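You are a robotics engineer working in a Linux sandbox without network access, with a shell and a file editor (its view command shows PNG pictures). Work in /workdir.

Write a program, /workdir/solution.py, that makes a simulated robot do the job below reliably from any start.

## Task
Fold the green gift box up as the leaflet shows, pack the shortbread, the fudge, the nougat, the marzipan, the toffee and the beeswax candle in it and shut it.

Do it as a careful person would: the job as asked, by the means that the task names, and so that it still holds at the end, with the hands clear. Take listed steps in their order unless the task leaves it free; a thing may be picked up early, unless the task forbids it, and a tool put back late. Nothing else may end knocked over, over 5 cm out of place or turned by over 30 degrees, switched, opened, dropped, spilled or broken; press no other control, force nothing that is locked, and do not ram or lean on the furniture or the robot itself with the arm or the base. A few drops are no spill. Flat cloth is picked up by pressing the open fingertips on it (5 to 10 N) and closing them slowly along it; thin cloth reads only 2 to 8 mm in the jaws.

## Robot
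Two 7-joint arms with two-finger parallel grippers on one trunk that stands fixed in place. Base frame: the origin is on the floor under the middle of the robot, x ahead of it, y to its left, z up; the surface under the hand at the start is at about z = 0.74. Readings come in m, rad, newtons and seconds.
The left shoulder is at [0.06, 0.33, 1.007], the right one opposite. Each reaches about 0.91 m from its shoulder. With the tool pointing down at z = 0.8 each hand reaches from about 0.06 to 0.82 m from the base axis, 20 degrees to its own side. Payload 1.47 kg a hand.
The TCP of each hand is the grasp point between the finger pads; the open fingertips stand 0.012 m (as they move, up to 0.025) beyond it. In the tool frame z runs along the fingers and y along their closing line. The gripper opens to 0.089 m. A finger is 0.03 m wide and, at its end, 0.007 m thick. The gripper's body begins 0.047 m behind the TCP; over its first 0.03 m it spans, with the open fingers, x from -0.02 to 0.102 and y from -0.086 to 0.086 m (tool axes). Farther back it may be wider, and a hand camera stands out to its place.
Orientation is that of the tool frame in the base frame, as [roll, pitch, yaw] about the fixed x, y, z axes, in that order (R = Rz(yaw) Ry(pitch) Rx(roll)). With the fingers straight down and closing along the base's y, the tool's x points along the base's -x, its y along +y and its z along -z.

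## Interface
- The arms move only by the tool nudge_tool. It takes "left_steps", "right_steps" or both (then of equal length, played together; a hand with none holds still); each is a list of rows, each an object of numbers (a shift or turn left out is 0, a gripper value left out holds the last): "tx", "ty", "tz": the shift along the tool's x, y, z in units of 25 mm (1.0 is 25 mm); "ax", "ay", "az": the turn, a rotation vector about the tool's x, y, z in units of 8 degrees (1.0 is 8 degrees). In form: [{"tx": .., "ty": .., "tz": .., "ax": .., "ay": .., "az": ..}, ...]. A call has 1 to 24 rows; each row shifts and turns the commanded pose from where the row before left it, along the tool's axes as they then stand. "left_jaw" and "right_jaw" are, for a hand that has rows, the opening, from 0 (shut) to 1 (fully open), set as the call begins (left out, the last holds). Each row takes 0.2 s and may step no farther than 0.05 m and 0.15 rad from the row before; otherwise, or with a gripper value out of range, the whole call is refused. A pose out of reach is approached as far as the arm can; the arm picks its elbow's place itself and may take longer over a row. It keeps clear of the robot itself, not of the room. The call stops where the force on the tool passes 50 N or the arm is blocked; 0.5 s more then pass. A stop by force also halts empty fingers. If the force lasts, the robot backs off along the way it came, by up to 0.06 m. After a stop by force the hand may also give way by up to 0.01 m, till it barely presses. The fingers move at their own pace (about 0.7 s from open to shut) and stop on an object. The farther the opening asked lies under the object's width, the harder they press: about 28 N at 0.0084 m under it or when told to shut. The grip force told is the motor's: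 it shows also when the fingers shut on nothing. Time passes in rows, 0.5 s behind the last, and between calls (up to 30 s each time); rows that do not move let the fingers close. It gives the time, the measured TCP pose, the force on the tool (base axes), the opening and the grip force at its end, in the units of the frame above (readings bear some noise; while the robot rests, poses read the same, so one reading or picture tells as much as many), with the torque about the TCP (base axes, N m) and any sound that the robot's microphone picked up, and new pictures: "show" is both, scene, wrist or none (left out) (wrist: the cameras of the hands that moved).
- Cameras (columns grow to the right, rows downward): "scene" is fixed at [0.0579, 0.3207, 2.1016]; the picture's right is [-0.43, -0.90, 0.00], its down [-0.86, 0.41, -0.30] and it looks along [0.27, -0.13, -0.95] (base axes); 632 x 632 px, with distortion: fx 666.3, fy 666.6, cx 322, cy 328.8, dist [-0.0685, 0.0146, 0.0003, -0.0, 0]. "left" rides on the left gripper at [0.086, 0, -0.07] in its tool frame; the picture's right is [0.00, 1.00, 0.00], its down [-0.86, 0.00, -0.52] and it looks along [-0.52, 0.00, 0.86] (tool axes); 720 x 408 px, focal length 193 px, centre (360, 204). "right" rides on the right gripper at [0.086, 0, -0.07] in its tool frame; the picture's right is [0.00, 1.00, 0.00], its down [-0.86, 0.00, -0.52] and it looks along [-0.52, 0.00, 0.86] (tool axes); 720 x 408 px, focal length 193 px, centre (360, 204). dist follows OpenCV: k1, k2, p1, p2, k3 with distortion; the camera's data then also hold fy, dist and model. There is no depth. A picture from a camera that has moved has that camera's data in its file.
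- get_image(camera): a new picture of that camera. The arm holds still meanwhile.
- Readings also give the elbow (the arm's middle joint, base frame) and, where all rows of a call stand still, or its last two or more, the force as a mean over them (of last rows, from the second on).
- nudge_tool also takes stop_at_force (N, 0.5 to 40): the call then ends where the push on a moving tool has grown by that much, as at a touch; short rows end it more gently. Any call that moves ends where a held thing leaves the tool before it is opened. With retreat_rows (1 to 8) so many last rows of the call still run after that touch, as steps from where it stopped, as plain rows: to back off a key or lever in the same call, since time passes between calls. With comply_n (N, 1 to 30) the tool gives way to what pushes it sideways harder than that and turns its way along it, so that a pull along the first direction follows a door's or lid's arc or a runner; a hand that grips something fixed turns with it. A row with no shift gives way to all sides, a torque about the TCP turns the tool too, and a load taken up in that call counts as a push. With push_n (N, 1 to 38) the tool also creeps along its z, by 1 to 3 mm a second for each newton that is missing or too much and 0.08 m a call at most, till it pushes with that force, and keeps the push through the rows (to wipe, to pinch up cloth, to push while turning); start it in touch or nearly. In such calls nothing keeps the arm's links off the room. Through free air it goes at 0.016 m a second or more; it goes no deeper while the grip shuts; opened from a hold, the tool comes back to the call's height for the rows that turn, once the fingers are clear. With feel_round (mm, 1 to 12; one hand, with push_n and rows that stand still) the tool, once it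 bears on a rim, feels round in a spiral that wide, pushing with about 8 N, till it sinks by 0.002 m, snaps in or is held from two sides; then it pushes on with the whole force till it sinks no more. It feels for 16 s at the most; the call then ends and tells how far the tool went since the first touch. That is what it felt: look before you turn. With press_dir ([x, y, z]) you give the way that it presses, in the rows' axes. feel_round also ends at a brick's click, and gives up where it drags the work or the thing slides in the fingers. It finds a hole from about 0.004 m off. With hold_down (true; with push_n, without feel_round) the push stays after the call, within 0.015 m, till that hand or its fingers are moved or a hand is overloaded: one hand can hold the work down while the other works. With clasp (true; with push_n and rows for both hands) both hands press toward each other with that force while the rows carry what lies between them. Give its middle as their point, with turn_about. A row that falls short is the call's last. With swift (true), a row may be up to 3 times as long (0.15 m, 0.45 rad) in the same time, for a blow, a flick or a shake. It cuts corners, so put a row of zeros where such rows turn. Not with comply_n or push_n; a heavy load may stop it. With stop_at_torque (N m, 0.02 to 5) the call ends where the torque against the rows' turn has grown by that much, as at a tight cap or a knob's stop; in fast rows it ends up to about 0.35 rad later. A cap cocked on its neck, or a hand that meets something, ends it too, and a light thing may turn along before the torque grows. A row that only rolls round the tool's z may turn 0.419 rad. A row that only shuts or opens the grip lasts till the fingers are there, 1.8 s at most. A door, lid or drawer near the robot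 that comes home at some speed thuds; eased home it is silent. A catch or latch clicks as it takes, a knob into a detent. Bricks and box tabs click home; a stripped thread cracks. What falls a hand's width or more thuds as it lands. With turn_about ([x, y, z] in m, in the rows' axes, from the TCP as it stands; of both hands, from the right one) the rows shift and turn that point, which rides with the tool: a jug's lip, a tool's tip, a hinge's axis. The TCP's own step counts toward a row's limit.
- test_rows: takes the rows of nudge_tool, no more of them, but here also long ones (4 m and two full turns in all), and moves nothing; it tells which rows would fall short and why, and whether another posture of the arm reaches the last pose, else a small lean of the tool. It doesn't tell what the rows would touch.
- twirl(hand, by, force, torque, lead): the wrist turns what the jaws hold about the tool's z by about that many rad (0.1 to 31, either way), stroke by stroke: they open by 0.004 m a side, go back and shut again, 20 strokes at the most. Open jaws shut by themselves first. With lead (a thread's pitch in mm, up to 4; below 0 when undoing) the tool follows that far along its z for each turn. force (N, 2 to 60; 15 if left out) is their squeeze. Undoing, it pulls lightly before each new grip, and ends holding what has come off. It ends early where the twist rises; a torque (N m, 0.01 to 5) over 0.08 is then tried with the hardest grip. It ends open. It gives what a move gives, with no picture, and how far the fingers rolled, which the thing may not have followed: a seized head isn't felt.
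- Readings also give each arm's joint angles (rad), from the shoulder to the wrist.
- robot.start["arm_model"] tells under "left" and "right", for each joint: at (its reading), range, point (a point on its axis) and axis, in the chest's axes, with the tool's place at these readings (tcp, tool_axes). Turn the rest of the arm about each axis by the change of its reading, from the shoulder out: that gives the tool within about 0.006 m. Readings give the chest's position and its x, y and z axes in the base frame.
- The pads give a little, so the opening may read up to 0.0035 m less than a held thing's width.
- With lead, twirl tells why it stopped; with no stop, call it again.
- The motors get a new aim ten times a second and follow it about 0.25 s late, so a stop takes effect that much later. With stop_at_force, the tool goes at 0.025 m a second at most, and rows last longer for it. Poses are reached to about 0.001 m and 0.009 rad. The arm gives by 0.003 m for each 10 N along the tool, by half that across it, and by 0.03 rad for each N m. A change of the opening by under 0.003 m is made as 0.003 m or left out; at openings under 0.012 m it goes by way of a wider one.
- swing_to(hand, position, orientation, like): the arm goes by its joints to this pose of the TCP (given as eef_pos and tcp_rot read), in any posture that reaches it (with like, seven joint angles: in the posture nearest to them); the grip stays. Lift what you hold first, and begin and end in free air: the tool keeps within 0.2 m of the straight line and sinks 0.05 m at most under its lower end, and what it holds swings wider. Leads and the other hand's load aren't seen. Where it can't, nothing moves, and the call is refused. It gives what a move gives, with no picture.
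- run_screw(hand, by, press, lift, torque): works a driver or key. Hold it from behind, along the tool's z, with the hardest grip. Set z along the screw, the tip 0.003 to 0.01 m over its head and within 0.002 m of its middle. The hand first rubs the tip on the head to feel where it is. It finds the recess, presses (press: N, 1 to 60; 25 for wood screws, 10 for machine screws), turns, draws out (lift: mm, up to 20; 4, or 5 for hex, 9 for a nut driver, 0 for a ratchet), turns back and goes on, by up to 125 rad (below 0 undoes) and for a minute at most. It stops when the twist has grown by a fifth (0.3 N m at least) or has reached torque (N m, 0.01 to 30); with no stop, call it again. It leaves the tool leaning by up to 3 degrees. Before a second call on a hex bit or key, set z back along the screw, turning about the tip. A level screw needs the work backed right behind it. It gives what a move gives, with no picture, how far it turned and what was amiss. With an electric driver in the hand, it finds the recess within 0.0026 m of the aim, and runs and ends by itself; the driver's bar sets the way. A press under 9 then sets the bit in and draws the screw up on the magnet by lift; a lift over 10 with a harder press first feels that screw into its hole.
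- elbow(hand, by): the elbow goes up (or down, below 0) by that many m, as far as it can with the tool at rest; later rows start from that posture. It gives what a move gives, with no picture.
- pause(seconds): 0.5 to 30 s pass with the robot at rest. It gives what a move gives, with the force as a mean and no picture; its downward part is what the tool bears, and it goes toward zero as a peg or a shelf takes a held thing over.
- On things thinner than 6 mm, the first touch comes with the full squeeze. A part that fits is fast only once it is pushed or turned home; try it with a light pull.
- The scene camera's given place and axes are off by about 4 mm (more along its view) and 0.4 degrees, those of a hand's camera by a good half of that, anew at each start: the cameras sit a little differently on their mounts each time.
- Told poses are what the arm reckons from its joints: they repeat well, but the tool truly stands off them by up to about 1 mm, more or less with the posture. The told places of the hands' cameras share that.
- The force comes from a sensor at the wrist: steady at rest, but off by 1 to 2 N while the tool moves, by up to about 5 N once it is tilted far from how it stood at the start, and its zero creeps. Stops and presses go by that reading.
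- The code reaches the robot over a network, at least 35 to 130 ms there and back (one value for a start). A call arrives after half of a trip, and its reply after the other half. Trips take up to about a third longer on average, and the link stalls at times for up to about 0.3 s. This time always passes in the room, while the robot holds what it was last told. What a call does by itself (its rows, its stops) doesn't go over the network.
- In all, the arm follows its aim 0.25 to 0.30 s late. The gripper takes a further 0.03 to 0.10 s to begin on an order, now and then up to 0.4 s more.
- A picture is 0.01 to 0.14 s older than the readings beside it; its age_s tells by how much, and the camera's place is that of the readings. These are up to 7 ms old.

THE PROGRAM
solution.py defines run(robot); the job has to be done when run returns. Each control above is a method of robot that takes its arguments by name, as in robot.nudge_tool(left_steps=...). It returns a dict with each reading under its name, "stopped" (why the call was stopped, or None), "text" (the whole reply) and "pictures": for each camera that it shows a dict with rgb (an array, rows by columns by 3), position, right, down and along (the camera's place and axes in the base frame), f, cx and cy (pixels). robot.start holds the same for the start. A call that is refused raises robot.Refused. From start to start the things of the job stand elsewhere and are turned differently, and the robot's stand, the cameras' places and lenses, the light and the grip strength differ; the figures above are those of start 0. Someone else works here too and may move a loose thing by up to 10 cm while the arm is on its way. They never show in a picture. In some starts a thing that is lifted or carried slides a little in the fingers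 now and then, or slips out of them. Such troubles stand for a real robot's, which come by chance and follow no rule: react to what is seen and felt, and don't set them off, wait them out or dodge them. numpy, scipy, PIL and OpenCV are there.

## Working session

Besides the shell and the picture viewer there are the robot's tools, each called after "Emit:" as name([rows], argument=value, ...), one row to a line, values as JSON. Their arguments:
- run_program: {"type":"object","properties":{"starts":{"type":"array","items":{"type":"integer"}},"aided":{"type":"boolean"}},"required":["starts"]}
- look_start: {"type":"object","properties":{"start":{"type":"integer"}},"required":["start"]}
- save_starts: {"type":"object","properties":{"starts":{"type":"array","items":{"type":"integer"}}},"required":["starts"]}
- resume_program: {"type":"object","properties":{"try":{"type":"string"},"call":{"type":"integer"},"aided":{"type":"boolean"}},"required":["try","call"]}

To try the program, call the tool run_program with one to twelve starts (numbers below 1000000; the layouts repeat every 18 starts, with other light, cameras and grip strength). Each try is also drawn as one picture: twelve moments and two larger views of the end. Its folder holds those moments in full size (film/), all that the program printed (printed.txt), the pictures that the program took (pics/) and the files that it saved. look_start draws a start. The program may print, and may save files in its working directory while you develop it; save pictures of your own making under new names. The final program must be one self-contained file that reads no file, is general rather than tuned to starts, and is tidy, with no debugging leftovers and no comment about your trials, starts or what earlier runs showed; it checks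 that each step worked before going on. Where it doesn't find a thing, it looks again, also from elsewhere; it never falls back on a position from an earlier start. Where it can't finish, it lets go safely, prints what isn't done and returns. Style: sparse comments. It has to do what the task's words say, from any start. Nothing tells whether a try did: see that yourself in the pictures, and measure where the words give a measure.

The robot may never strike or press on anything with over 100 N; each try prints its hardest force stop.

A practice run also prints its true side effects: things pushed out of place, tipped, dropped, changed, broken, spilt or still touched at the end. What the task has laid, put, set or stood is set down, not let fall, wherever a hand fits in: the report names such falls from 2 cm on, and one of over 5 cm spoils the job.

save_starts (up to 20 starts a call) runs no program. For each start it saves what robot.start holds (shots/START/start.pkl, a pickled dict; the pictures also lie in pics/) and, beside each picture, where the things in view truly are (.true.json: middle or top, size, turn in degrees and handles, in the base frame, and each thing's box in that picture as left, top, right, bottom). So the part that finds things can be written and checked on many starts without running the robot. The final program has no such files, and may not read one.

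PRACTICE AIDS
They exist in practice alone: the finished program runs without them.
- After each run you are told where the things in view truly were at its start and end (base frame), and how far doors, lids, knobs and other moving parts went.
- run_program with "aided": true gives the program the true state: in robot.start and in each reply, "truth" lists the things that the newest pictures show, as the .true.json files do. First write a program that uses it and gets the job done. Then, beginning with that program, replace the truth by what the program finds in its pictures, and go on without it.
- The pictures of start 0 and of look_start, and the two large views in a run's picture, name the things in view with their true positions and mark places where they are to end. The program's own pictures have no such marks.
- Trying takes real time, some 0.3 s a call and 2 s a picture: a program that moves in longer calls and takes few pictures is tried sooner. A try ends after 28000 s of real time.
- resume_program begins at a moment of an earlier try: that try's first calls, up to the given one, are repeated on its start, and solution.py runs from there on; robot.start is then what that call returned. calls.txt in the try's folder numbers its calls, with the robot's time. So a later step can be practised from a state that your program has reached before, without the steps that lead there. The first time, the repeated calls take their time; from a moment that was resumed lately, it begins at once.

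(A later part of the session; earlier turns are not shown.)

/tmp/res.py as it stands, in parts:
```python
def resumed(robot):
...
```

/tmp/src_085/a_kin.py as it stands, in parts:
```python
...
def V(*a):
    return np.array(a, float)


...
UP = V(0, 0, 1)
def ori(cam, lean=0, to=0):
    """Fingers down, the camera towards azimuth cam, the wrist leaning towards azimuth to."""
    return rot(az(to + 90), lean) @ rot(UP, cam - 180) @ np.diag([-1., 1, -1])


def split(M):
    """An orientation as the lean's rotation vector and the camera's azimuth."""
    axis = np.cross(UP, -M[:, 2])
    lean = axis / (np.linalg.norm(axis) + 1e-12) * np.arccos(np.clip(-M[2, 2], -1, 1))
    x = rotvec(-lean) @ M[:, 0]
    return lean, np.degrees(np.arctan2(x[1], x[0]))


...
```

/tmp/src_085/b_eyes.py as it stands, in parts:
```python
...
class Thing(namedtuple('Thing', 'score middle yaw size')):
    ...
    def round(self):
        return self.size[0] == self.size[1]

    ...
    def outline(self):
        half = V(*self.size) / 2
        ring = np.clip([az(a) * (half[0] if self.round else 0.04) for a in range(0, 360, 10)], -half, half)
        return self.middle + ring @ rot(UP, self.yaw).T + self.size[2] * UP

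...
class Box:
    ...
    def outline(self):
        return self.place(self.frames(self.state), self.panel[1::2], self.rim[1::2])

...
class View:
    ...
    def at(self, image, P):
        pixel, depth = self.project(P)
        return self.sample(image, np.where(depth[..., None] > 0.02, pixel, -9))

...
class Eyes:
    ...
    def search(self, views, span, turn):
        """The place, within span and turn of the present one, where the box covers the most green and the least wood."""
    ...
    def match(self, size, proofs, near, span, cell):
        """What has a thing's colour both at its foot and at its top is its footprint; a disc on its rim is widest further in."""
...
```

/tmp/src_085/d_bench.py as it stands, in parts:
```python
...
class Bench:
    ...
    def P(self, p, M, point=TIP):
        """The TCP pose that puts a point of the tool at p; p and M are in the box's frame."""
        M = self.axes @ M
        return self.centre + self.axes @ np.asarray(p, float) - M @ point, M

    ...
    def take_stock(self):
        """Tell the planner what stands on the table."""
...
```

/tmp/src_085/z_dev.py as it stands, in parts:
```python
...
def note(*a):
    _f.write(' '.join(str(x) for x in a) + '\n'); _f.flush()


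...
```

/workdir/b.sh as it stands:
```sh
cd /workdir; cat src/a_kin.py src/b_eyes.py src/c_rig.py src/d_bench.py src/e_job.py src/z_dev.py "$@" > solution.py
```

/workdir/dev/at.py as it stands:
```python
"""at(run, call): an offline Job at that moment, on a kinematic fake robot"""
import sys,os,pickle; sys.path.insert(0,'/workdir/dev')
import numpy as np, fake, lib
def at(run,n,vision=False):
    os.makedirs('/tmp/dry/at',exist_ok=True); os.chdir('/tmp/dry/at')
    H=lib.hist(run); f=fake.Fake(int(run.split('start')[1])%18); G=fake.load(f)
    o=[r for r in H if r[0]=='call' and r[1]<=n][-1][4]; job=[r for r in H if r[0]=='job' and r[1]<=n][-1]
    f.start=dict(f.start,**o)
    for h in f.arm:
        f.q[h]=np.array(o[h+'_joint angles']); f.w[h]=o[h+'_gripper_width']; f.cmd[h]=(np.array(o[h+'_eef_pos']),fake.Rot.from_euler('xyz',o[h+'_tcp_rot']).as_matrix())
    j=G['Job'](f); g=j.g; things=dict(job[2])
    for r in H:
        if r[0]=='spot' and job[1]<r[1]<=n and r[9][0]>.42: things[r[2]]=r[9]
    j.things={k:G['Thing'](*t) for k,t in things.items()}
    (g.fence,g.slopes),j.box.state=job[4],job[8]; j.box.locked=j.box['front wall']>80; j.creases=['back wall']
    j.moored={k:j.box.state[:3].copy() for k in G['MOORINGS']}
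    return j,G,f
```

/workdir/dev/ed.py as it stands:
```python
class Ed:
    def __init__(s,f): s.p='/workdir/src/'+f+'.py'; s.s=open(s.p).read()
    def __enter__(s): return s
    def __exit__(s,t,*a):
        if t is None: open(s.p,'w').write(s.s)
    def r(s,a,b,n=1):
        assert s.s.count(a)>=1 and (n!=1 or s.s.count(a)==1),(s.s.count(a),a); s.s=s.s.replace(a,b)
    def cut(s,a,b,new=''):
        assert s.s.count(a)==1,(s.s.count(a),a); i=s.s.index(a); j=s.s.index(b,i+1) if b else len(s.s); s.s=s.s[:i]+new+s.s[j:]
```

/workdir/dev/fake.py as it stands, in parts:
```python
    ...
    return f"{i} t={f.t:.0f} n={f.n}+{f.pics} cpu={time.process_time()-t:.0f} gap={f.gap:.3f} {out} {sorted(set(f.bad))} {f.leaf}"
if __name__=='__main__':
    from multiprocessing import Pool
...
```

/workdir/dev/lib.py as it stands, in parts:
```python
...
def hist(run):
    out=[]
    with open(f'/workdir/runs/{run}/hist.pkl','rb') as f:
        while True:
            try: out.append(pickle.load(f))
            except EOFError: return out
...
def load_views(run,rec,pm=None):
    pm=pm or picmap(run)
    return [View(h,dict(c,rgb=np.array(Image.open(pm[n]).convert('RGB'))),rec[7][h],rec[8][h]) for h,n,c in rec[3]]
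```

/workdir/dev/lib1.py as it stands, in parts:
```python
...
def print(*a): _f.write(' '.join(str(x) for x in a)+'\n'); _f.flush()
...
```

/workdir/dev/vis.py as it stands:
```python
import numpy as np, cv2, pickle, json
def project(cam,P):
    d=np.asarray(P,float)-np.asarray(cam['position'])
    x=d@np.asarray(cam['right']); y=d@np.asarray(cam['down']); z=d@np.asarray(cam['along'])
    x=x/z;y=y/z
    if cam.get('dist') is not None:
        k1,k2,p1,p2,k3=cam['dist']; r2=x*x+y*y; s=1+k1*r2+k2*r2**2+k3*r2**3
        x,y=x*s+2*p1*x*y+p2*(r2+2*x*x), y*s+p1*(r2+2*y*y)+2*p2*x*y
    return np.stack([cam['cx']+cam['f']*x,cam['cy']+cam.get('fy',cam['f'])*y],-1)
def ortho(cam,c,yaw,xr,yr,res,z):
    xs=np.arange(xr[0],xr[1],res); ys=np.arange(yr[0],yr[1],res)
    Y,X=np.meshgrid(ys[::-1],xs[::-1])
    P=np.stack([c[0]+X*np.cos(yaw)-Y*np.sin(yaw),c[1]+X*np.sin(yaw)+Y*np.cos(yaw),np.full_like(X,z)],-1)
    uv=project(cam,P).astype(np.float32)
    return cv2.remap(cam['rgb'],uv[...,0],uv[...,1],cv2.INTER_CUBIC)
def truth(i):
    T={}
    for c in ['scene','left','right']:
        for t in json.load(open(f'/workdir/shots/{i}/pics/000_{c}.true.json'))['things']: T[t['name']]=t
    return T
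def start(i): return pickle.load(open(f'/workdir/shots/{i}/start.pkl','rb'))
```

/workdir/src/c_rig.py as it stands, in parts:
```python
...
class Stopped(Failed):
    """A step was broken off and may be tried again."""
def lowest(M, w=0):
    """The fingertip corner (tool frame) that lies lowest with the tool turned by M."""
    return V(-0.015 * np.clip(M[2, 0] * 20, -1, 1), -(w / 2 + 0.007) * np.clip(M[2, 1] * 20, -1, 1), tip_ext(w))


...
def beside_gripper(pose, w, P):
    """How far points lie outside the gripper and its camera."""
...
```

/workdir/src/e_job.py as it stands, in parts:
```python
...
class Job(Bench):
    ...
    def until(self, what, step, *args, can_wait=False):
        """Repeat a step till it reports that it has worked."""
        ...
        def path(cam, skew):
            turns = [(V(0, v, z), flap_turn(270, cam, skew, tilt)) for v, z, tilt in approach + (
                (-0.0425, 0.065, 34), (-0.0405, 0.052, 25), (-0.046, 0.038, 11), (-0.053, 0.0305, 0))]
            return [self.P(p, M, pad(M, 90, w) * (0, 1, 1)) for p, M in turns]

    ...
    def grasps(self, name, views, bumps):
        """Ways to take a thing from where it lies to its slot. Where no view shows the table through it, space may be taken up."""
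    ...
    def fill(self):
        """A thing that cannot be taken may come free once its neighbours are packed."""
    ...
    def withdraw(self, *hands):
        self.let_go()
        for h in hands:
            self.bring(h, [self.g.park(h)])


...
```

```bash
cd /workdir && awk '/STEP packing the marzipan/{f=1} /STEP packing the toffee/{f=0} f' runs/086_start330/log.txt | cut -c1-200; echo; awk '/STEP shutting/{f=1} f' runs/086_start324/log.txt | cut -c1-200;  echo; awk '/STEP locking/{f=1} /press/{f=0} f' runs/086_start324/log.txt | cut -c1-200; python - <<'E'
import sys; sys.path.insert(0,'dev')
from lib import *
H=[r for r in hist('086_start330') if r[0]=='call']
k=[i for i,r in enumerate(H) if r[4]['stopped'] and 'limit' in r[4]['stopped']][0]
for r in H[k-4:k+4]:
    o=r[4]; print(r[1],r[3],o['clock'],np.array(o['right_eef_pos'])*1000,o['right_tcp_rot'],o['right_ft_force'],o['right_torque'],o['right_gripper_width'],o['stopped'])
E
```

```text
STEP packing the marzipan ('marzipan',)
arrange right score 1.00 cost 0.00 0 moves 1 -173.0
arrange right score 1.00 cost 0.00 0 moves 1 -173.0
#390 spot2 marzipan 0.76 local [-181.5 -201.6    0. ] 100.0
#390 spot2 toffee 0.70 local [  45.3 -270.5    0. ] 0
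#390 spot2 candle 0.85 local [-109.4 -205.2    0. ] 0
straighten right [ 1.08 -0.14 -0.34  2.3  -0.06  0.97 -2.62]
arrange right score 1.00 cost 1.12 0 moves 1 2.0
#394 spot1 marzipan 0.51 local [-180.5 -201.7    0. ] 102.0
#396 spot1 marzipan 0.44 local [-180.5 -201.7    0. ] 98.0
#398 grip 0.052 0.0519 17.1 t=633.5 r p=[-180.9 -201.8    0.7] F=[-0.1 -0.2  0.3]  
arrange right score 1.00 cost 0.00 0 moves 1 0.0
#402 see () t=637.3 agree=[147.  36.] d=[ 0.8  0.8 -0.1] fw=90 wt=88 iw=92 bw=40 tuck=34 ns=90 nfe=90 nbe=89 nwg=99 fs=90 ffe=90 fbe=90 fwg=94
   | stops so far: 1, the hardest at 50 N
   stopped: stopped in row 8 (right hand): the force on the tool passed its limit at 50 N (the readings are from after the stop); the commanded pose is now the me
#404 set 0.0519 17.2 t=641.7 r p=[  3.6 -29.3  13.4] F=[-0.2  0.   0.2]  
#407 spot1 marzipan 0.83 local [  2.5 -34.    3. ] 96.0

STEP shutting the lid ()
arrange left score 1.00 cost 0.00 0.15 moves 2 hold (0, -0.0974, 0.04) -90.0 [30. -0.  0.]
#461 see () t=741.3 agree=[143.  30.] d=[-0.1 -0.4 -0.2] fw=90 wt=88 iw=92 bw=38 tuck=42 ns=90 nfe=90 nbe=87 nwg=98 fs=90 ffe=90 fbe=90 fwg=95
#463 hold t=744.3 r p=[ -1.4 -97.9  37.6] F=[-0.6 -0.9  8.5]  
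#465 see () t=744.3 agree=[89. 48.] d=[-0.2  0.2 -0.1] fw=90 wt=88 iw=92 bw=39 tuck=38 ns=90 nfe=90 nbe=87 nwg=98 fs=90 ffe=90 fbe=90 fwg=95
arrange left score 1.00 cost 0.00 0 moves 1 83.0
arrange right score 1.00 cost 0.00 0 moves 1 -97.0
#470 see ['base', 'front wall', 'wall top', 'inner wall', 'back wall', 'lid', 'tuck', 'near side', 'near front ear', 'near back ear', 'near wing', 'far side', 'far front ear', 'far back ear', 'far win
RETRY the box has moved or sprung open
#474 see ('back wall', 'lid', 'tuck') t=760.4 agree=[359.  17.] d=[-0.2  0.3 -0. ] base=0 fw=90 wt=96 iw=92 bw=38 lid=0 tuck=52 ns=90 nfe=90 nbe=87 nwg=96 fs=90 ffe=90 fbe=91 fwg=95
arrange left score 1.00 cost 0.00 0.15 moves 2 hold (0, -0.0974, 0.04) -90.0 [30. -0.  0.]
#478 see () t=767.8 agree=[150.  28.] d=[-0.1 -0.4 -0.1] base=0 fw=90 wt=96 iw=92 bw=42 lid=-6 tuck=47 ns=90 nfe=90 nbe=87 nwg=98 fs=90 ffe=90 fbe=91 fwg=95
#480 hold t=770.8 r p=[ -1.  -98.7  36.8] F=[-0.2 -0.9  7. ]  
#481 hold t=771.5 r p=[ -1.1 -98.7  36.8] F=[-0.9 -1.9 11.6]  
#483 see () t=771.5 agree=[96. 44.] d=[ 0.2 -1.4 -0.1] base=1 fw=90 wt=96 iw=92 bw=43 lid=-7 tuck=47 ns=90 nfe=90 nbe=87 nwg=98 fs=90 ffe=90 fbe=91 fwg=95
#486 pushed t=781.6 l p=[-1.1 43.6 67. ] F=[0.7 0.1 1.8]  
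#487 cradle t=783.0 l p=[ 0.3 37.  54.3] F=[-0.4  1.9  3.1]  
#488 outside t=785.9 r p=[  -0.4 -121.1   82.9] F=[0.  0.1 0. ]  
#489 tucked t=789.1 r p=[  0.1 -79.5  52.3] F=[ 0.5 -3.5  0. ]  
#490 down t=790.7 l p=[ 0.9 37.8 38.9] F=[1.2 3.5 5. ]  
   | stops so far: 1, the hardest at 50 N
   stopped: stopped in row 13 (left hand): the held thing left the tool; the commanded pose is now the measured one
#494 home t=798.5 r p=[  0.5 -60.7  52.6] F=[-2.2 -2.1  7.7]  
#499 see ('back wall', 'lid', 'tuck') t=805.4 agree=[202.   6.] d=[0.3 0.4 0. ] base=0 fw=90 wt=96 iw=92 bw=88 lid=91 tuck=87 ns=90 nfe=90 nbe=90 nwg=98 fs=90 ffe=90 fbe=90 fwg=95
arrange left score 1.00 cost 0.00 0 moves 1 63.0
arrange right score 1.00 cost 0.00 0 moves 1 -47.0
DONE

STEP locking the front wall ()
arrange right score 1.00 cost 0.00 0.00 moves 1 hold (0, 0.05, 0.003) 90.0 [-25.   0.   0.]
#166 see () t=260.4 agree=[224.  39.] d=[-0.  -0.3  0.3] fw=46 wt=6 iw=31 ns=79 nfe=80 nbe=84 fs=76 ffe=80 fbe=88
#166 hold t=260.4 l p=[ 0.3 50.3  2.7] F=[-0.4  1.8 21.5]  
#170 roll t=268.9 r p=[  1.7 -40.9  49.7] F=[-1.1  4.5 18.5]  
#172 roll t=274.8 r p=[  1.  -45.7  37.2] F=[0.4 5.8 6.3]  
#174 roll t=280.7 r p=[  0.5 -46.4  35.2] F=[1.  5.5 5.5]  
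#175 w 0.03 0.0314 4.8 t=281.9 r p=[  0.2 -63.8  33.6] F=[-2.3  1.1  9.6]  
#176 w 0.021 0.0264 15.2 t=283.6 r p=[  0.5 -66.   32.8] F=[-6.  -2.9 15.2]  
#177 w 0.013 0.0221 21.8 t=285.3 r p=[  0.6 -68.   32.3] F=[-5.  -2.4 16. ]  
#178 w 0 0.0195 20.8 t=286.4 r p=[  0.6 -69.2  30.9] F=[-4.3 -2.  14.8]  
#179 w 0.02 0.0238 11.5 t=288.1 r p=[  0.9 -67.3  23.5] F=[ 0.5 -0.1  2.5]  
   | stops so far: 1, the hardest at 50 N
   stopped: stopped in row 7 (left hand): the force on the tool passed its limit at 50 N (the readings are from after the stop); the commanded pose is now the mea
#182 w 0.02 0.0224 6.1 t=292.5 r p=[-41.4 -70.3  19.1] F=[ 7.7 -2.4  3.4]  
#183 w 0 0.0119 17.5 t=294.2 r p=[-41.6 -75.1  18.3] F=[ 5.9 -4.4  4.7]  
#184 w 0.0125 0.0145 3.9 t=296.0 r p=[-43.9 -74.   17.7] F=[ 5.5 -3.   3.2]  
#187 see () t=297.3 agree=[135.  18.] d=[-22.8  -2.3  -0.8] fw=90 wt=53 iw=121 ns=90 nfe=90 nbe=87 fs=88 ffe=90 fbe=89
straighten left [ 0.18 -0.04 -0.37  2.54  0.62  0.77  1.04]
arrange left score 0.29 cost 0.05 0 moves 1 10.0
   GAP 0.007
398 {'right_jaw': 0.5292792792792792} 633.5 [298.6 -92.3 765.3] [3.14, 0.004, 0.143] [0.1, -0.3, 0.6] [0.04, 0.01, -0.03] 0.0519 None
399 {} 634.9 [298.4 -92.2 829.8] [3.142, 0.004, 0.142] [0.2, -0.2, 0.0] [0.01, 0.03, -0.02] 0.0519 None
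400 {'right_jaw': 0.5292792792792792} 637.3 [470.2  13.7 829.8] [-3.138, 0.0, 0.134] [0.2, -0.3, -0.1] [0.02, 0.02, -0.01] 0.0519 None
403 {} 639.6 [458.5 103.5 795.8] [-3.138, 0.0, 0.134] [0.0, -0.3, 0.2] [0.04, -0.01, -0.02] 0.0519 None
404 {'stop_at_force': 5} 641.7 [459.1 103.9 778. ] [-3.135, -0.002, 0.134] [0.0, -0.3, 0.1] [0.03, 0.0, -0.02] 0.0519 stopped in row 8 (right hand): the force on the tool passed its limit at 50 N (the readings are from after the stop); the commanded pose is now the measured one
405 {'right_jaw': 0.6858108108108109} 643.1 [459. 104. 778.] [-3.135, -0.002, 0.134] [-0.3, 0.3, 0.0] [0.04, -0.01, -0.03] 0.0612 None
406 {} 644.7 [458.5 103.9 849.6] [-3.135, -0.002, 0.134] [0.0, -0.3, 0.0] [0.02, -0.02, -0.03] 0.0612 None
408 {'right_jaw': 1.0} 650.3 [ 503.3 -188.2  929.3] [-3.14, 0.002, -2.356] [0.0, -0.2, 0.1] [0.03, 0.0, -0.01] 0.0889 None
```

```bash
cd /workdir && python - <<'E'
import glob,re
import numpy as np
tot={}
for d in sorted(glob.glob('runs/05[6-9]_start*')+glob.glob('runs/0[6-8]*_start*')):
    try: L=open(d+'/log.txt').read().split('\n')
    except: continue
    name=None;cur=None
    for l in L:
        if l.startswith('STEP packing'): name=l.split()[3]
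        if l.startswith('arrange') and not cur: cost=l.split()[5]
        m=re.match(r'#(\d+) grip (\S+)',l)
        if m: cur=[d[5:],int(d.split('start')[1])%18,m[1],name,m[2],cost,re.search(r'p=\[(.*?)\]',l)[1].split()[2]]
        elif cur and 'stopped:' in l: cur.append('LIMIT'+re.search(r'at (\d+) N',l)[1] if 'limit' in l else 'touch' if 'changed' in l else 'lost')
        elif cur and ' set ' in l: cur.append(re.search(r'p=\[(.*?)\] F=\[.*?\]',l)[0])
        elif cur and (' spot' in l or 'RETRY' in l):
            tot[name,cur[4]]=tot.get((name,cur[4]),0)+1
            if float(cur[4])>0.05 or any('LIMIT' in str(x) for x in cur): print(*cur)
            cur=None
print(tot)
E
```

```text
056_start100 10 367 fudge 0.056 0.66 0.4 p=[ 1.5 32.8  3.2] F=[-0.3  0.5  0.8]
056_start104 14 345 shortbread 0.058 1.12 7.1 p=[-49.8  30.2  10.3] F=[ 0.5 -0.1  1.1]
056_start104 14 367 fudge 0.056 0.63 6.9 touch p=[ 1.7 33.7 10.1] F=[0.3 0.2 0.2]
056_start105 15 333 shortbread 0.058 0.95 6.4 p=[-51.9  30.8   9.8] F=[-0.4 -0.1  1.7]
056_start107 17 373 fudge 0.056 0.59 -0. touch p=[-8.6 33.   2.9] F=[0.3 0.2 0.5]
056_start107 17 394 nougat 0.058 1.31 5.3 p=[43.  29.3  8.6] F=[-0.2  0.1  0.8]
056_start110 2 375 shortbread 0.058 0.97 5.4 p=[-51.1  31.8   8.7] F=[ 0.1 -0.1  0.3]
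056_start92 2 417 fudge 0.056 0.53 3.4 p=[ 1.1 33.3  6.2] F=[-0.1  0.   0.1]
056_start94 4 390 fudge 0.056 1.17 6.8 p=[ 2.2 31.6  9.6] F=[-0.3 -0.1  1.1]
057_start100 10 369 fudge 0.056 0.60 -0.4 p=[ 1.8 32.7  2.7] F=[0.4 0.4 0.5]
057_start121 13 341 shortbread 0.058 1.01 5.5 p=[-52.   30.1   8.7] F=[0.1 0.1 0.1]
057_start122 14 348 shortbread 0.058 1.12 5.7 p=[-51.6  30.5   9.1] F=[-0.2 -0.3  1.2]
057_start122 14 368 fudge 0.056 0.57 -0.8 p=[ 2.2 34.   2.1] F=[-0.1  0.3  0.7]
057_start123 15 342 shortbread 0.058 0.98 6.4
057_start123 15 358 shortbread 0.058 0.99 5.8 p=[-51.8  31.4   9.1] F=[-0.2 -0.3  1. ]
057_start124 16 355 shortbread 0.058 0.80 5.6 p=[-50.9  30.9   8.8] F=[-0.  -0.2  1.4]
057_start125 17 392 fudge 0.056 0.53 -0.1 p=[ 3.3 33.2  2.9] F=[-0.1  0.2  0.2]
057_start125 17 423 nougat 0.058 1.58 4.7 touch p=[43.  31.3 26.4] F=[0.  0.5 0.2]
057_start136 10 359 fudge 0.056 0.61 0.3 p=[ 0.9 33.7  3.3] F=[-1.  -1.   2.7]
057_start143 17 389 fudge 0.056 0.50 0.6 p=[ 1.1 32.8  3. ] F=[-0.1  0.   0.3]
057_start143 17 411 nougat 0.058 1.40 4.2 touch p=[42.8 32.1 24.1] F=[-0.5  0.5  1.2]
058_start125 17 361 fudge 0.056 0.50 -0.1 p=[ 2.4 32.5  2.5] F=[ 0.2 -0.   0.8]
058_start125 17 382 nougat 0.058 1.43 3.9 p=[42.9 26.1  7.1] F=[-0.1 -0.2 -0.3]
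058_start130 4 370 fudge 0.056 0.97 4.8 p=[-10.1  33.3   7.8] F=[-0.8 -0.1  1.5]
058_start131 5 389 fudge 0.056 0.75 -0.9 p=[ 1.8 33.1  2.3] F=[0.3 0.1 0. ]
058_start132 6 356 shortbread 0.058 1.10 5.4 p=[-51.5  29.    9.6] F=[ 0.1 -0.4  0.3]
058_start132 6 420 marzipan 0.052 1.05 0.6 touch p=[  2.5 -29.   13.4] F=[ 0.6 -0.2  0.5]
058_start133 7 366 fudge 0.056 1.22 6.3 p=[-9.3 33.3  9.6] F=[-0.3 -0.1  0.5]
058_start133 7 386 nougat 0.058 0.72 2.9 p=[53.3 26.8  6. ] F=[-0.5 -0.5  2.9]
058_start134 8 383 fudge 0.056 0.55 2.5 p=[11.3 32.7  6.6] F=[-0.3  0.3  0.3]
058_start134 8 404 nougat 0.058 0.85 2.5 p=[42.6 26.1  6.1] F=[-0.4  0.1 -0.2]
058_start135 9 384 fudge 0.056 1.09 6.1 p=[ 3.1 35.1  9.5] F=[ 0.2 -0.2  0.1]
058_start137 11 403 nougat 0.058 0.62 5.6 p=[62.6 27.4  8.5] F=[-0.2 -0.5  0.6]
058_start143 17 397 fudge 0.056 0.47 0.1 p=[ 2.5 33.1  2.5] F=[-0.2  0.   0. ]
058_start143 17 418 nougat 0.058 1.35 4.4 p=[42.4 27.3  7.1] F=[-0.2 -0.1  1.1]
060_start201 3 348 fudge 0.056 0.83 6.3 touch p=[ 0.9 34.4  9.1] F=[0.  0.1 0.5]
069_start201 3 328 shortbread 0.058 1.55 6.2 p=[-52.   29.5   9.7] F=[-0.4  0.2  0.8]
069_start201 3 347 shortbread 0.052 0.49 4.2 p=[ -83.2 -129.5    4.2] F=[ 0.1 -0.   0. ]
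070_start212 14 327 shortbread 0.058 1.24 6.4 p=[-50.9  29.8   9.6] F=[-0.3  0.1  1.2]
070_start212 14 348 fudge 0.056 0.63 6.9 p=[ 2.2 34.4 10. ] F=[-0.1  0.1  0.7]
070_start213 15 341 shortbread 0.058 0.97 5.7 p=[-51.3  28.8   9. ] F=[0.1 0.6 1.3]
070_start215 17 377 nougat 0.058 1.45 5.8 p=[43.2 27.1  9.1] F=[ 0.2 -0.   0. ]
070_start219 3 358 fudge 0.056 0.66 0.3 touch p=[ 2.5 33.4  8.6] F=[-0.  -0.3  0.1]
070_start220 4 360 fudge 0.056 0.96 0.8 p=[ 2.  33.2  3.8] F=[-0.2  0.1  0.4]
070_start221 5 351 fudge 0.056 0.58 -0.7 p=[ 2.6 32.7  2.1] F=[0.4 0.3 0.5]
070_start222 6 398 marzipan 0.052 1.06 3.5 touch p=[  3.  -30.2  13.9] F=[ 0.5 -1.5  4.1]
081_start224 8 349 fudge 0.056 0.45 2.7 p=[11.9 33.   5.4] F=[-0.1 -0.4  1.3]
081_start224 8 369 nougat 0.058 0.81 2. p=[42.7 27.4  5.2] F=[-0.5 -0.6  1.9]
081_start226 10 347 fudge 0.056 0.57 0.5 touch p=[ 1.9 32.4  3.3] F=[0.4 0.4 0.5]
081_start227 11 354 fudge 0.056 0.39 -0.4 p=[ 2.4 33.   2.7] F=[0.3 0.2 0.6]
081_start228 12 412 marzipan 0.052 1.39 4.1 touch p=[  3.3 -29.4  13. ] F=[-0.4 -1.1  1.2]
081_start230 14 327 shortbread 0.058 1.21 6.5 p=[-52.3  29.9   9.4] F=[ 0.1 -0.   0.7]
081_start230 14 348 fudge 0.056 0.63 6.4 p=[ 0.5 33.2  9.1] F=[0.  0.3 1.3]
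085_start309 3 356 fudge 0.056 0.55 0.1 touch p=[ 1.6 32.8  2.9] F=[-0.6 -0.3  1.1]
086_start324 0 354 fudge 0.056 0.60 -0.2 touch p=[ 2.9 33.7  2.9] F=[0.1 0.3 0.7]
086_start327 3 356 fudge 0.056 0.55 -0.7 p=[ 2.4 32.8  2.6] F=[0.5 0.2 1.3]
086_start327 3 385 nougat 0.058 1.26 5.5 p=[42.  27.5  8.7] F=[0.  0.  0.9]
086_start328 4 357 fudge 0.056 0.96 2.5 p=[ 1.2 34.4  5.9] F=[-0.  -0.1  0.1]
086_start329 5 368 fudge 0.056 0.59 0.1 p=[ 2.2 32.4  2.9] F=[ 0.1 -0.1  1. ]
086_start330 6 398 marzipan 0.052 1.12 0.7 LIMIT50 p=[  3.6 -29.3  13.4] F=[-0.2  0.   0.2]
086_start332 8 360 shortbread 0.058 0.80 9.2 p=[-51.9  29.3  10.1] F=[ 0.3 -0.2  0.2]
086_start332 8 383 fudge 0.056 0.43 3.2 p=[ 1.7 33.1  6.5] F=[-0.2  0.1  0.8]
086_start332 8 403 nougat 0.058 1.04 3.9 p=[53.7 27.5  7.1] F=[-1.  -0.3  1.7]
086_start334 10 344 fudge 0.056 0.59 5.7 p=[ 1.2 34.8  8.9] F=[ 0.2 -0.7  0.9]
086_start335 11 355 fudge 0.056 0.39 0.1 p=[ 2.6 33.8  3.1] F=[ 0.4 -0.1  1.3]
{('shortbread', '0.036'): 72, ('fudge', '0.056'): 34, ('nougat', '0.026'): 67, ('marzipan', '0.028'): 77, ('toffee', '0.043'): 83, ('beeswax', '0.038'): 78, ('fudge', '0.03'): 49, ('shortbread', '0.058'): 14, ('nougat', '0.058'): 12, ('marzipan', '0.052'): 4, ('shortbread', '0.052'): 1, ("candle',)", '0.021'): 2}
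```

```bash
cd /workdir && python - <<'E'
import sys; sys.path.insert(0,'dev')
from ed import Ed
with Ed('e_job') as e:
    e.r("""        poses = [self.P(V(0.08, -0.0738, 0.05), N, lowest(N))
                 for N in (ori(to + cam, lean, to) for to, lean, cam in product((10, 30, 55, 80), (25, 33), (0, 60, -60, 90, -90)))]
""","""        # The fingertips' edge lies across the whole top; a corner of them has to bear on its inner half.
        turns = [(ori(to + cam, lean, to), -0.0715 if cam else -0.0738) for to, lean, cam in product((10, 30, 55, 80), (25, 33), (0, 60, -60, 90, -90))]
        poses = [self.P(V(0.08, v, 0.05), N, lowest(N)) for N, v in turns]
""")
E
sh b.sh; cat > /tmp/g.py <<'E'
import sys; sys.path.insert(0,'/workdir/dev')
from at import *
import lib
np.set_printoptions(precision=3,suppress=True,linewidth=200)
for run,n in (('086_start330',390),('081_start228',404),('070_start222',390)):
    H=lib.hist(run)
    rec=[r for r in H if r[0]=='spot' and r[2]=='marzipan' and len(r[3])==2 and r[1]<=n][-1]
    j,G,f=at(run,rec[1])
    import importlib
    views=lib.load_views(run,rec)
    j.take_stock()
    print(run,rec[1],{k:(t.middle[:2].round(3),round(t.yaw)) for k,t in j.things.items()})
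    for vs in (views,[G['View'].__new__(G['View'])]):
        ways=j.grasps('marzipan',vs,[])
        for size in (0.028,0.052):
            print(size,[(round(w.cost,2),w.hand[0],round(G['split'](w.keys[0][1])[1])) for w in sorted(ways,key=lambda w:w.cost) if w.detail[0]==size][:4])
E
python /tmp/g.py; grep -n "def clear" -A10 src/b_eyes.py;  python dev/mont.py $(python dev/pic.py 086_start330 388 390 394 402) -c 2 -s 1
```

```text
086_start330 390 {'toffee': (array([ 0.532, -0.13 ]), 0), 'beeswax candle': (array([ 0.37 , -0.086]), 0), 'marzipan': (array([ 0.298, -0.092]), 100), 'shortbread': (array([0.394, 0.15 ]), 98), 'fudge': (array([0.446, 0.166]), 96), 'nougat': (array([0.498, 0.166]), 98)}
0.028 [(np.float64(1.5), 'r', 100), (np.float64(1.51), 'r', -80), (np.float64(1.51), 'r', -80), (np.float64(1.54), 'r', -80)]
0.052 [(np.float64(1.12), 'r', 10), (np.float64(1.14), 'r', 10), (np.float64(1.16), 'r', 10), (np.float64(1.22), 'r', 10)]
0.028 [(np.float64(0.01), 'r', -80), (np.float64(0.12), 'r', -80), (np.float64(0.13), 'r', -80), (np.float64(0.13), 'r', -80)]
0.052 []
081_start228 385 {'nougat': (array([ 0.521, -0.073]), 42), 'marzipan': (array([ 0.621, -0.041]), 76), 'toffee': (array([ 0.445, -0.082]), 0), 'beeswax candle': (array([ 0.578, -0.197]), 0), 'shortbread': (array([0.418, 0.078]), 96), 'fudge': (array([0.472, 0.086]), 96)}
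0.028 [(np.float64(1.89), 'r', -104), (np.float64(1.98), 'r', -104), (np.float64(2.01), 'r', -104), (np.float64(2.02), 'r', -104)]
0.052 [(np.float64(1.83), 'r', 166), (np.float64(1.9), 'r', -14), (np.float64(1.91), 'r', 166), (np.float64(1.93), 'r', 166)]
0.028 [(np.float64(0.01), 'r', -104), (np.float64(0.12), 'r', -104), (np.float64(0.12), 'r', -104), (np.float64(0.13), 'r', -104)]
0.052 []
070_start222 370 {'nougat': (array([ 0.489, -0.02 ]), 68), 'marzipan': (array([ 0.297, -0.092]), 98), 'toffee': (array([ 0.53 , -0.132]), 0), 'beeswax candle': (array([ 0.367, -0.087]), 0), 'shortbread': (array([0.385, 0.155]), 96), 'fudge': (array([0.436, 0.169]), 96)}
0.028 [(np.float64(2.54), 'r', -82), (np.float64(2.6), 'r', -82), (np.float64(2.61), 'r', -82), (np.float64(2.66), 'r', -82)]
0.052 [(np.float64(2.81), 'r', -172), (np.float64(2.98), 'r', -172)]
0.028 [(np.float64(0.02), 'r', -82), (np.float64(0.13), 'r', -82), (np.float64(0.14), 'r', -82), (np.float64(0.14), 'r', -82)]
0.052 []
177:    def clear(self, P):
178-        """Whether the table or the card shows through these points."""
179-        return self.at(cv2.erode(np.float32(self.ground), np.ones((3, 3))), P) > 0.5
180-
181-    def set_mount(self, mount):
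182-        axes = Rot.from_matrix(np.array([self.picture[k] for k in ('right', 'down', 'along')]).T).as_matrix()
183-        self.position, self.axes = self.picture['position'] + axes @ mount[:3], axes @ rotvec(mount[3:])
184-
185-    def project(self, P):
186-        d = (P - self.position) @ self.axes
187-        return self.middle + self.f * d[..., :2] / np.maximum(d[..., 2:], 0.005), d[..., 2]
```

View /workdir/pics/m.png

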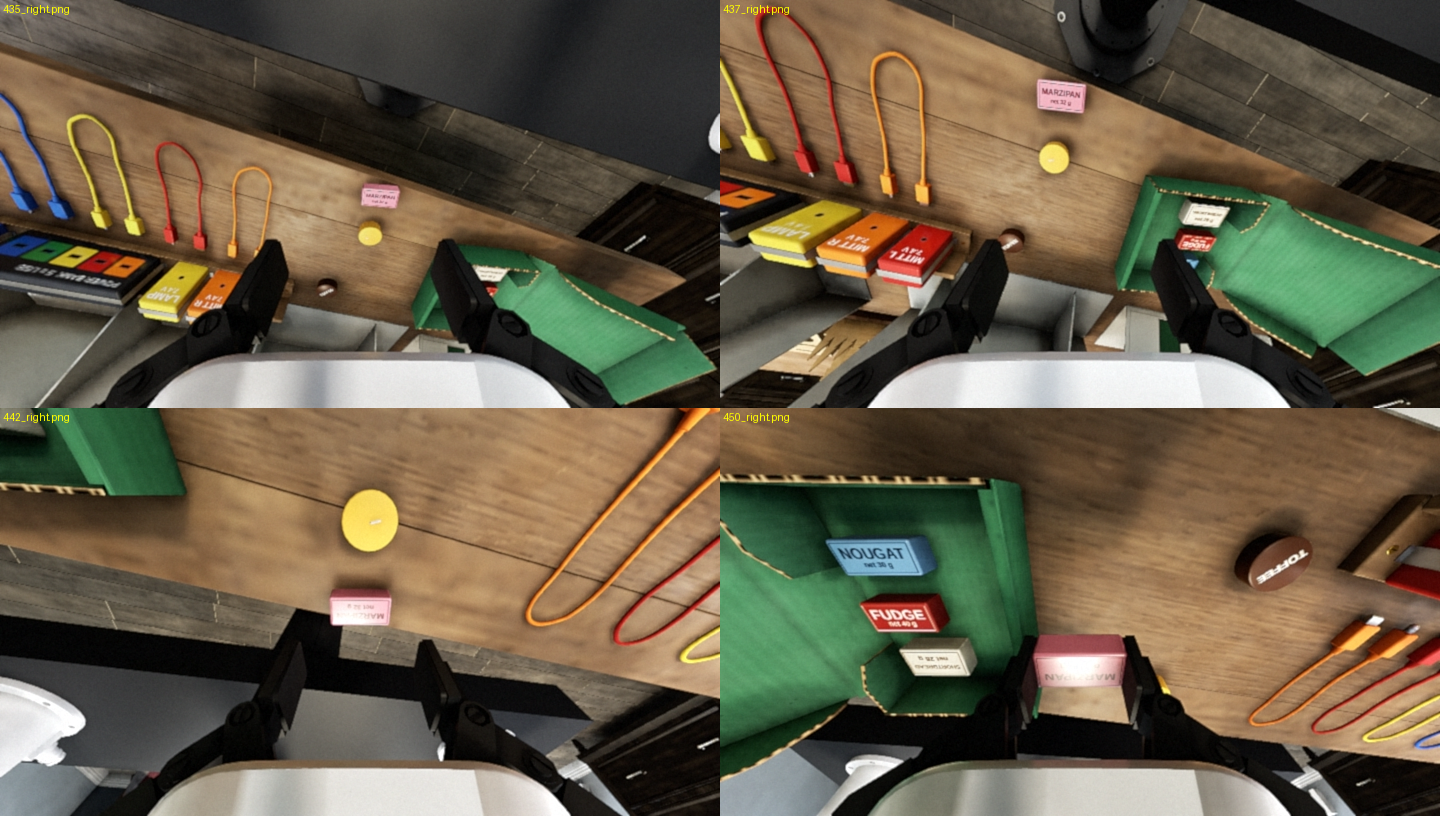

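```bash
cd /workdir && cat > /tmp/g2.py <<'E'
import sys,glob,os; sys.path.insert(0,'/workdir/dev')
from at import *
import lib
from multiprocessing import Pool
def one(run):
    H=lib.hist(run); out=[]
    log=open(f'/workdir/runs/{run}/log.txt').read().split('\n')
    name=None
    for l in log:
        if l.startswith('STEP packing'): name=l[17:l.index(' (')]
        if ' grip 0.' in l:
            n=int(l.split()[0][1:])
            rec=[r for r in H if r[0]=='spot' and r[2]==name and len(r[3])==2 and r[1]<=n][-1]
            j,G,f=at(run,rec[1]); views=lib.load_views(run,rec); j.take_stock()
            ways=j.grasps(name,views,[])
            solid=np.vstack([j.box.outline()]+[t.outline() for o,t in j.things.items() if o!=name]); UP=G['UP']
            solid=np.vstack([solid-dz*UP for dz in (0,.02,.04)]); solid=solid[solid[:,2]>.746]
            w=min(ways,key=lambda w:w.cost)
            out.append(f"{name[:2]}{'L' if w.detail[0]>.05 else ''} {w.cost:.1f} p{1000*G['beside_gripper'](w.keys[1],w.detail[0],solid).min():.0f} s{1000*G['beside_gripper'](w.detail[1],w.detail[0],solid).min():.1f}")
    return run+' '+' | '.join(out)
if __name__=='__main__':
    runs=[os.path.basename(d) for a in sys.argv[1:] for d in sorted(glob.glob(f'/workdir/runs/{a}*'))]
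    with Pool(2) as p:
        for r in p.imap(one,runs): print(r,flush=True)
E
export OMP_NUM_THREADS=1; time python /tmp/g2.py 086 081 | tee /tmp/g2a.txt
```

```text
086_start324 sh 0.7 p27 s2.4 | fuL 0.6 p28 s21.1 | no 1.3 p7 s4.6 | ma 0.8 p62 s11.1 | to 0.4 p68 s0.6 | be 0.3 p99 s1.9
086_start325 sh 0.9 p54 s4.4 | fu 0.7 p10 s6.9 | no 0.6 p68 s9.4 | ma 0.5 p19 s13.0 | to 0.6 p30 s0.5 | be 0.7 p128 s1.9
086_start326 sh 1.0 p10 s2.3 | fu 0.4 p37 s8.0 | no 0.9 p28 s6.3 | ma 0.6 p28 s13.1 | to 0.6 p75 s0.6 | be 0.2 p141 s1.9
086_start327 sh 0.7 p19 s2.3 | fuL 0.6 p19 s20.7 | noL 1.3 p18 s4.8 | ma 0.1 p45 s9.6 | to 0.5 p73 s1.1 | be 0.2 p197 s1.9
086_start328 sh 0.4 p59 s4.4 | fuL 1.0 p18 s9.7 | no 0.6 p41 s5.7 | ma 0.6 p57 s13.2 | to 0.9 p85 s1.1 | be 0.7 p13 s1.9
086_start329 sh 1.0 p49 s4.3 | fuL 0.6 p22 s19.6 | no 1.6 p64 s4.5 | ma 0.3 p8 s11.1 | to 0.4 p53 s2.4 | be 1.9 p14 s0.8
086_start330 sh 0.7 p38 s2.3 | fu 0.6 p10 s8.1 | no 0.4 p32 s9.4 | maL 1.1 p38 s-5.7 | to 0.8 p79 s2.4 | be 0.2 p83 s1.9
086_start331 sh 0.7 p22 s4.4 | fu 1.0 p25 s7.3 | no 0.6 p57 s6.3 | ma 0.3 p11 s9.7 | to 1.7 p45 s0.6 | be 0.6 p73 s0.6
086_start332 sh 0.6 p30 s4.4 | shL 0.8 p11 s4.5 | fuL 0.4 p39 s11.2 | noL 1.0 p42 s-0.4 | ma 0.4 p34 s5.0 | to 0.4 p103 s2.4 | be 0.2 p140 s1.4
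086_start333 sh 1.1 p31 s2.5 | fu 0.7 p12 s8.4 | no 0.6 p32 s5.9 | ma 0.8 p24 s13.7 | to 0.5 p34 s0.5 | be 2.0 p156 s0.2
086_start334 sh 0.8 p47 s2.3 | fuL 0.6 p44 s21.8 | no 0.7 p25 s6.5 | ma 0.7 p22 s13.0 | to 0.8 p87 s0.3 | be 0.5 p175 s-0.1
086_start335 sh 0.9 p34 s2.4 | fuL 0.4 p14 s19.9 | no 0.7 p114 s5.7 | ma 0.5 p10 s13.9 | to 1.6 p73 s-1.7 | be 0.6 p65 s1.9
081_start224 sh 0.5 p51 s4.4 | fuL 0.4 p41 s6.2 | noL 0.8 p31 s4.0 | ma 0.4 p35 s5.0 | to 0.3 p101 s2.4 | be 0.1 p103 s1.9
081_start225 sh 0.9 p30 s4.3 | fu 0.6 p24 s4.8 | no 0.7 p26 s7.6 | ma 0.8 p24 s12.8 | to 0.4 p30 s1.7 | be 2.0 p150 s-0.3
081_start226 sh 0.7 p48 s2.3 | fuL 0.6 p43 s20.7 | no 0.7 p30 s6.6 | ma 0.5 p28 s12.8 | to 0.5 p123 s1.3 | be 0.5 p180 s-0.8
081_start227 sh 1.0 p38 s4.3 | fuL 0.4 p15 s21.1 | no 0.8 p68 s5.2 | ma 0.6 p12 s4.5 | to 1.5 p77 s0.2 | be 0.7 p41 s-0.3
081_start228 sh 0.4 p52 s4.3 | fu 1.2 p14 s7.7 | fu 2.0 p13 s7.4 | fu 2.0 p14 s7.6 | no 0.6 p16 s5.5 | maL 1.4 p9 s-4.3 | to 0.5 p32 s2.9 | be 0.5 p104 s-1.1
081_start229 sh 1.0 p25 s4.4 | fu 0.5 p44 s6.8 | no 0.7 p8 s6.2 | ma 0.6 p87 s11.3 | to 0.9 p14 s1.4 | be 0.9 p94 s0.6
081_start230 shL 1.2 p19 s0.1 | fuL 0.6 p16 s18.9 | no 0.3 p63 s9.4 | ma 0.5 p41 s11.1 | to 0.6 p82 s1.1 | be 1.6 p13 s-1.7
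081_start232 sh 0.6 p20 s4.3 | fu 1.1 p25 s6.7 | no 0.3 p27 s8.1 | ma 0.5 p102 s11.9 | to 1.0 p17 s1.1 | be 0.6 p18 s2.0
081_start234 sh 1.3 p9 s14.4 | fu 0.5 p34 s6.6 | no 0.9 p16 s5.9 | ma 0.6 p55 s5.0 | to 0.4 p67 s0.6 | be 0.3 p63 s1.9
081_start236 sh 1.0 p12 s4.4 | fu 0.4 p40 s6.0 | no 0.8 p26 s3.6 | ma 0.5 p28 s9.6 | to 0.9 p77 s1.1 | be 0.4 p144 s1.9
081_start250 sh 1.4 p42 s14.4 | fu 1.1 p25 s7.0 | no 0.4 p27 s7.9 | ma 0.6 p102 s14.1 | to 1.1 p21 s0.8 | be 0.6 p11 s1.8
081_start254 sh 1.0 p11 s4.4 | fu 0.4 p31 s8.4 | no 0.8 p26 s3.6 | ma 0.6 p27 s10.9 | to 0.9 p77 s1.1 | be 0.8 p125 s0.6
real	0m25.184s
user	0m48.447s
sys	0m0.425s
```

```bash
cd /workdir && python - <<'E'
import sys; sys.path.insert(0,'dev')
from ed import Ed
with Ed('e_job') as e:
    e.r("tight = 60 * max(0, 0.004 - beside_gripper(place, size, solid).min())","tight = np.interp(beside_gripper(place, size, solid).min(), (-0.02, -0.004, -0.002, 0.004), (2.5, 1.5, 0.36, 0))")
E
sh b.sh; export OMP_NUM_THREADS=1; python /tmp/g2.py 086 081 > /tmp/g2b.txt; diff /tmp/g2a.txt /tmp/g2b.txt; cat dev/mkres.py; grep -n "STEP packing the shortbread" -B3 runs/086_start330/log.txt | cut -c1-100
```

```text
7c7
< 086_start330 sh 0.7 p38 s2.3 | fu 0.6 p10 s8.1 | no 0.4 p32 s9.4 | maL 1.1 p38 s-5.7 | to 0.8 p79 s2.4 | be 0.2 p83 s1.9
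---
> 086_start330 sh 0.7 p38 s2.3 | fu 0.6 p10 s8.1 | no 0.4 p32 s9.4 | ma 1.5 p25 s5.3 | to 0.8 p79 s2.4 | be 0.2 p83 s1.9
17c17
< 081_start228 sh 0.4 p52 s4.3 | fu 1.2 p14 s7.7 | fu 2.0 p13 s7.4 | fu 2.0 p14 s7.6 | no 0.6 p16 s5.5 | maL 1.4 p9 s-4.3 | to 0.5 p32 s2.9 | be 0.5 p104 s-1.1
---
> 081_start228 sh 0.4 p52 s4.3 | fu 1.2 p14 s7.7 | fu 2.0 p13 s7.4 | fu 2.0 p14 s7.6 | no 0.6 p16 s5.5 | ma 1.5 p20 s14.9 | to 0.5 p32 s2.9 | be 0.5 p104 s-1.1
"""mkres.py RUN:CALL ... -> /tmp/res.py"""
import sys,pickle,base64,zlib; sys.path.insert(0,'/workdir/dev')
from lib import *
S={}
for a in sys.argv[1:]:
    run,n=a.split(':'); n=int(n); H=hist(run)
    see=[r for r in H if r[0]=='see' and r[1]<=n][-1]; job=[r for r in H if r[0]=='job' and r[1]<=n][-1]
    if job[1]!=n:
        for r in H:
            if r[0]=='spot' and job[1]<r[1]<=n and r[9][0]>.42: job[2][r[2]]=r[9]
    st=pickle.load(open(f"/workdir/shots/{int(run.split('start')[1]) if os.path.exists('/workdir/shots/'+run.split('start')[1]) else int(run.split('start')[1]) % 18}/start.pkl",'rb'))
    clock=[float(l.split()[1]) for l in open(f'/workdir/runs/{run}/calls.txt') if l.split()[0]==str(n)][0]
    S[clock]=({k:st[k] for k in ('arm_model','chest axes','chest position')},see[7],see[8],job,n)
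open('/tmp/res.py','w').write(f'''

def resumed(robot):
    import base64, zlib
    S = pickle.loads(zlib.decompress(base64.b64decode({base64.b64encode(zlib.compress(pickle.dumps(S)))!r})))
    extra, mount, gain, rec, n = S[min(S, key=lambda c: abs(c - robot.start['clock']))]
    robot.start.update(extra)
    j = Job.__new__(Job)
    j.robot, j.g, j.eyes = robot, Hands(robot), Eyes.__new__(Eyes)
    j.eyes.box, j.eyes.mount, j.eyes.gain = Box(), mount, gain
    j.box, g = j.eyes.box, j.g
    _, _, things, j.held, (g.fence, g.slopes), g.cmd, g.jaw, g.zero, j.box.state = rec[:9]
    j.chosen, j.spoilt, j.fallen = None, [], None
    if len(rec) > 9: g.rise = rec[9]
    if rec[1] != n: j.held, g.cmd, g.jaw = None, {{h: g.pose(h) for h in (L, R)}}, {{h: g.width(h) for h in (L, R)}}
    j.things = {{k: Thing(*t) for k, t in things.items()}}
    j.last_seen, j.doing, j.creases = j.box.state.copy(), '', ['near side']
    j.moored = {{k: j.box.state[:3].copy() for k in MOORINGS}}
    CALLS[0] = n; j.box.locked = j.box['front wall'] > 80
    learn(robot.start)
    note('resumed', n, robot.start['clock'])
    return j
''')
204-#315 see () t=468.9 agree=[207.  12.] d=[-0.7 -1.2 -0. ] base=38 fw=90 wt=88 iw=92 bw=0 tuck=53 
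205-#317 ridge t=475.3 r p=[ -0.4 -72.2  50.4] F=[ 0.3  1.1 35.9]  
206-#320 see ('base', 'back wall') t=476.8 agree=[129.  20.] d=[-0.5 -0.3 -0.1] fw=90 wt=88 iw=92 bw
207:STEP packing the shortbread ('shortbread',)
```

```bash
cd /workdir && python dev/mkres.py 086_start330:320 && cat > /tmp/t.py <<'E'


def run(robot):
    j = resumed(robot)
    count = {'down': 0, 'seek': 0, 'fits': 0}
    set_down, seek, fits = j.set_down, j.seek, j.eyes.fits

    def bad_down(h, place, box):
        count['down'] += 1
        if count['down'] == 1:
            note('FAULT carry')
            raise Stopped('test fault')
        if count['down'] == 3:
            note('FAULT look'); count['fits'] = 2
        return set_down(h, place, box)

    def bad_fits(*a):
        if count['fits']:
            count['fits'] -= 1
            return False
        return fits(*a)

    def bad_seek(name):
        if name == 'nougat' and count['seek'] < 8:
            count['seek'] += 1
            note('FAULT seek')
            raise Stopped('test: not found')
        return seek(name)

    j.set_down, j.seek, j.eyes.fits = bad_down, bad_seek, bad_fits
    j.fill()
    j.until('shutting the lid', j.shut)
    j.withdraw(L, R)
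    note('DONE')
E
sh b.sh /tmp/res.py /tmp/t.py
```

```text
(no output)
```

Emit:
resume_program(try="086_start330", call=320)

```text
start 330: the program ran to its end; ended at 858 s after 211 calls; force stops 0; side effects: none; picture: runs/087_start330/film.png
truly, at the start (base frame, m): green gift box middle [0.477, 0.224, 0.741], turned 16.0 degrees; shortbread middle [0.45, -0.14, 0.75], turned -149.0 degrees; green gift box inside top [0.477, 0.225, 0.743], turned 16.0 degrees; fudge middle [0.403, -0.004, 0.75], turned -49.0 degrees; nougat middle [0.49, -0.02, 0.75], turned -113.0 degrees; marzipan middle [0.298, -0.092, 0.749], turned 99.0 degrees; toffee middle [0.531, -0.13, 0.749], turned 142.0 degrees; beeswax candle middle [0.369, -0.086, 0.75], turned -67.0 degrees; orange flat plug middle [0.473, -0.264, 0.745], turned -95.0 degrees; green gift box left side middle [0.362, 0.19, 0.741], turned to -0.0 degrees (shut 90.0, open 0.0); orange charging lead middle [0.373, -0.279, 0.742]; green gift box left back ear middle [0.334, 0.286, 0.741], turned to 0.0 degrees (shut 90.0, open 0.0); orange round plug middle [0.47, -0.31, 0.746], turned -95.0 degrees; green gift box back wall middle [0.449, 0.32, 0.741], turned to -0.0 degrees (shut 90.0, open 0.0); green gift box left front ear middle [0.391, 0.091, 0.741], turned to -0.0 degrees (shut 90.0, open 0.0); green gift box front wall middle [0.506, 0.127, 0.741], turned to -0.0 degrees (shut 90.0, open 0.0)
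truly, at the end (base frame, m): orange charging lead middle [0.373, -0.279, 0.742]; orange flat plug middle [0.473, -0.264, 0.745], turned -95.0 degrees; orange round plug middle [0.47, -0.31, 0.746], turned -95.0 degrees; red charging lead middle [0.365, -0.379, 0.742]; red flat plug middle [0.465, -0.363, 0.745], turned -95.0 degrees; red round plug middle [0.462, -0.409, 0.746], turned -95.0 degrees; yellow flat plug middle [0.457, -0.463, 0.745], turned -95.0 degrees; green gift box wall top middle [0.46, 0.059, 0.79], turned to 88.0 degrees (shut 90.0, open 0.0); green gift box front wall middle [0.46, 0.056, 0.766], turned to 89.4 degrees (shut 90.0, open 0.0); green gift box inner wall middle [0.46, 0.063, 0.766], turned to 91.1 degrees (shut 90.0, open 0.0); green gift box back wall middle [0.442, 0.21, 0.766], turned to 87.3 degrees (shut 90.0, open 0.0); green gift box lid flap middle [0.459, 0.068, 0.771], turned to 87.3 degrees (shut 90.0, open 0.0); green gift box right back ear middle [0.512, 0.214, 0.766], turned to 89.4 degrees (shut 90.0, open 0.0); green gift box right front ear middle [0.527, 0.068, 0.766], turned to 89.6 degrees (shut 90.0, open 0.0); brushroll leaflet middle [0.722, -0.121, 0.873], turned 85.0 degrees; green gift box left side middle [0.355, 0.121, 0.766], turned to 89.2 degrees (shut 90.0, open 0.0)
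truly, parts that move: green gift box left side turns from 90 (shut) to 0 (open) degrees: -0 at the start, -0 to 159.3 on the way, 89.2 at the end; green gift box left back ear turns from 90 (shut) to 0 (open) degrees: 0 at the start, -73.1 to 172 on the way, 89.4 at the end; green gift box back wall turns from 90 (shut) to 0 (open) degrees: -0 at the start, -0.1 to 90.5 on the way, 87.3 at the end; green gift box left front ear turns from 90 (shut) to 0 (open) degrees: -0 at the start, -73.1 to 159.7 on the way, 89.6 at the end; green gift box front wall turns from 90 (shut) to 0 (open) degrees: -0 at the start, -0 to 90.7 on the way, 89.4 at the end; green gift box lid turns from 90 (shut) to 0 (open) degrees: 0 at the start, 0 to 92.2 on the way, 92.2 at the end; green gift box right back ear turns from 90 (shut) to 0 (open) degrees: 0 at the start, -66.9 to 172 on the way, 89.4 at the end; green gift box right lid wing turns from 90 (shut) to 0 (open) degrees: 0 at the start, 0 to 166.3 on the way, 93.2 at the end
```

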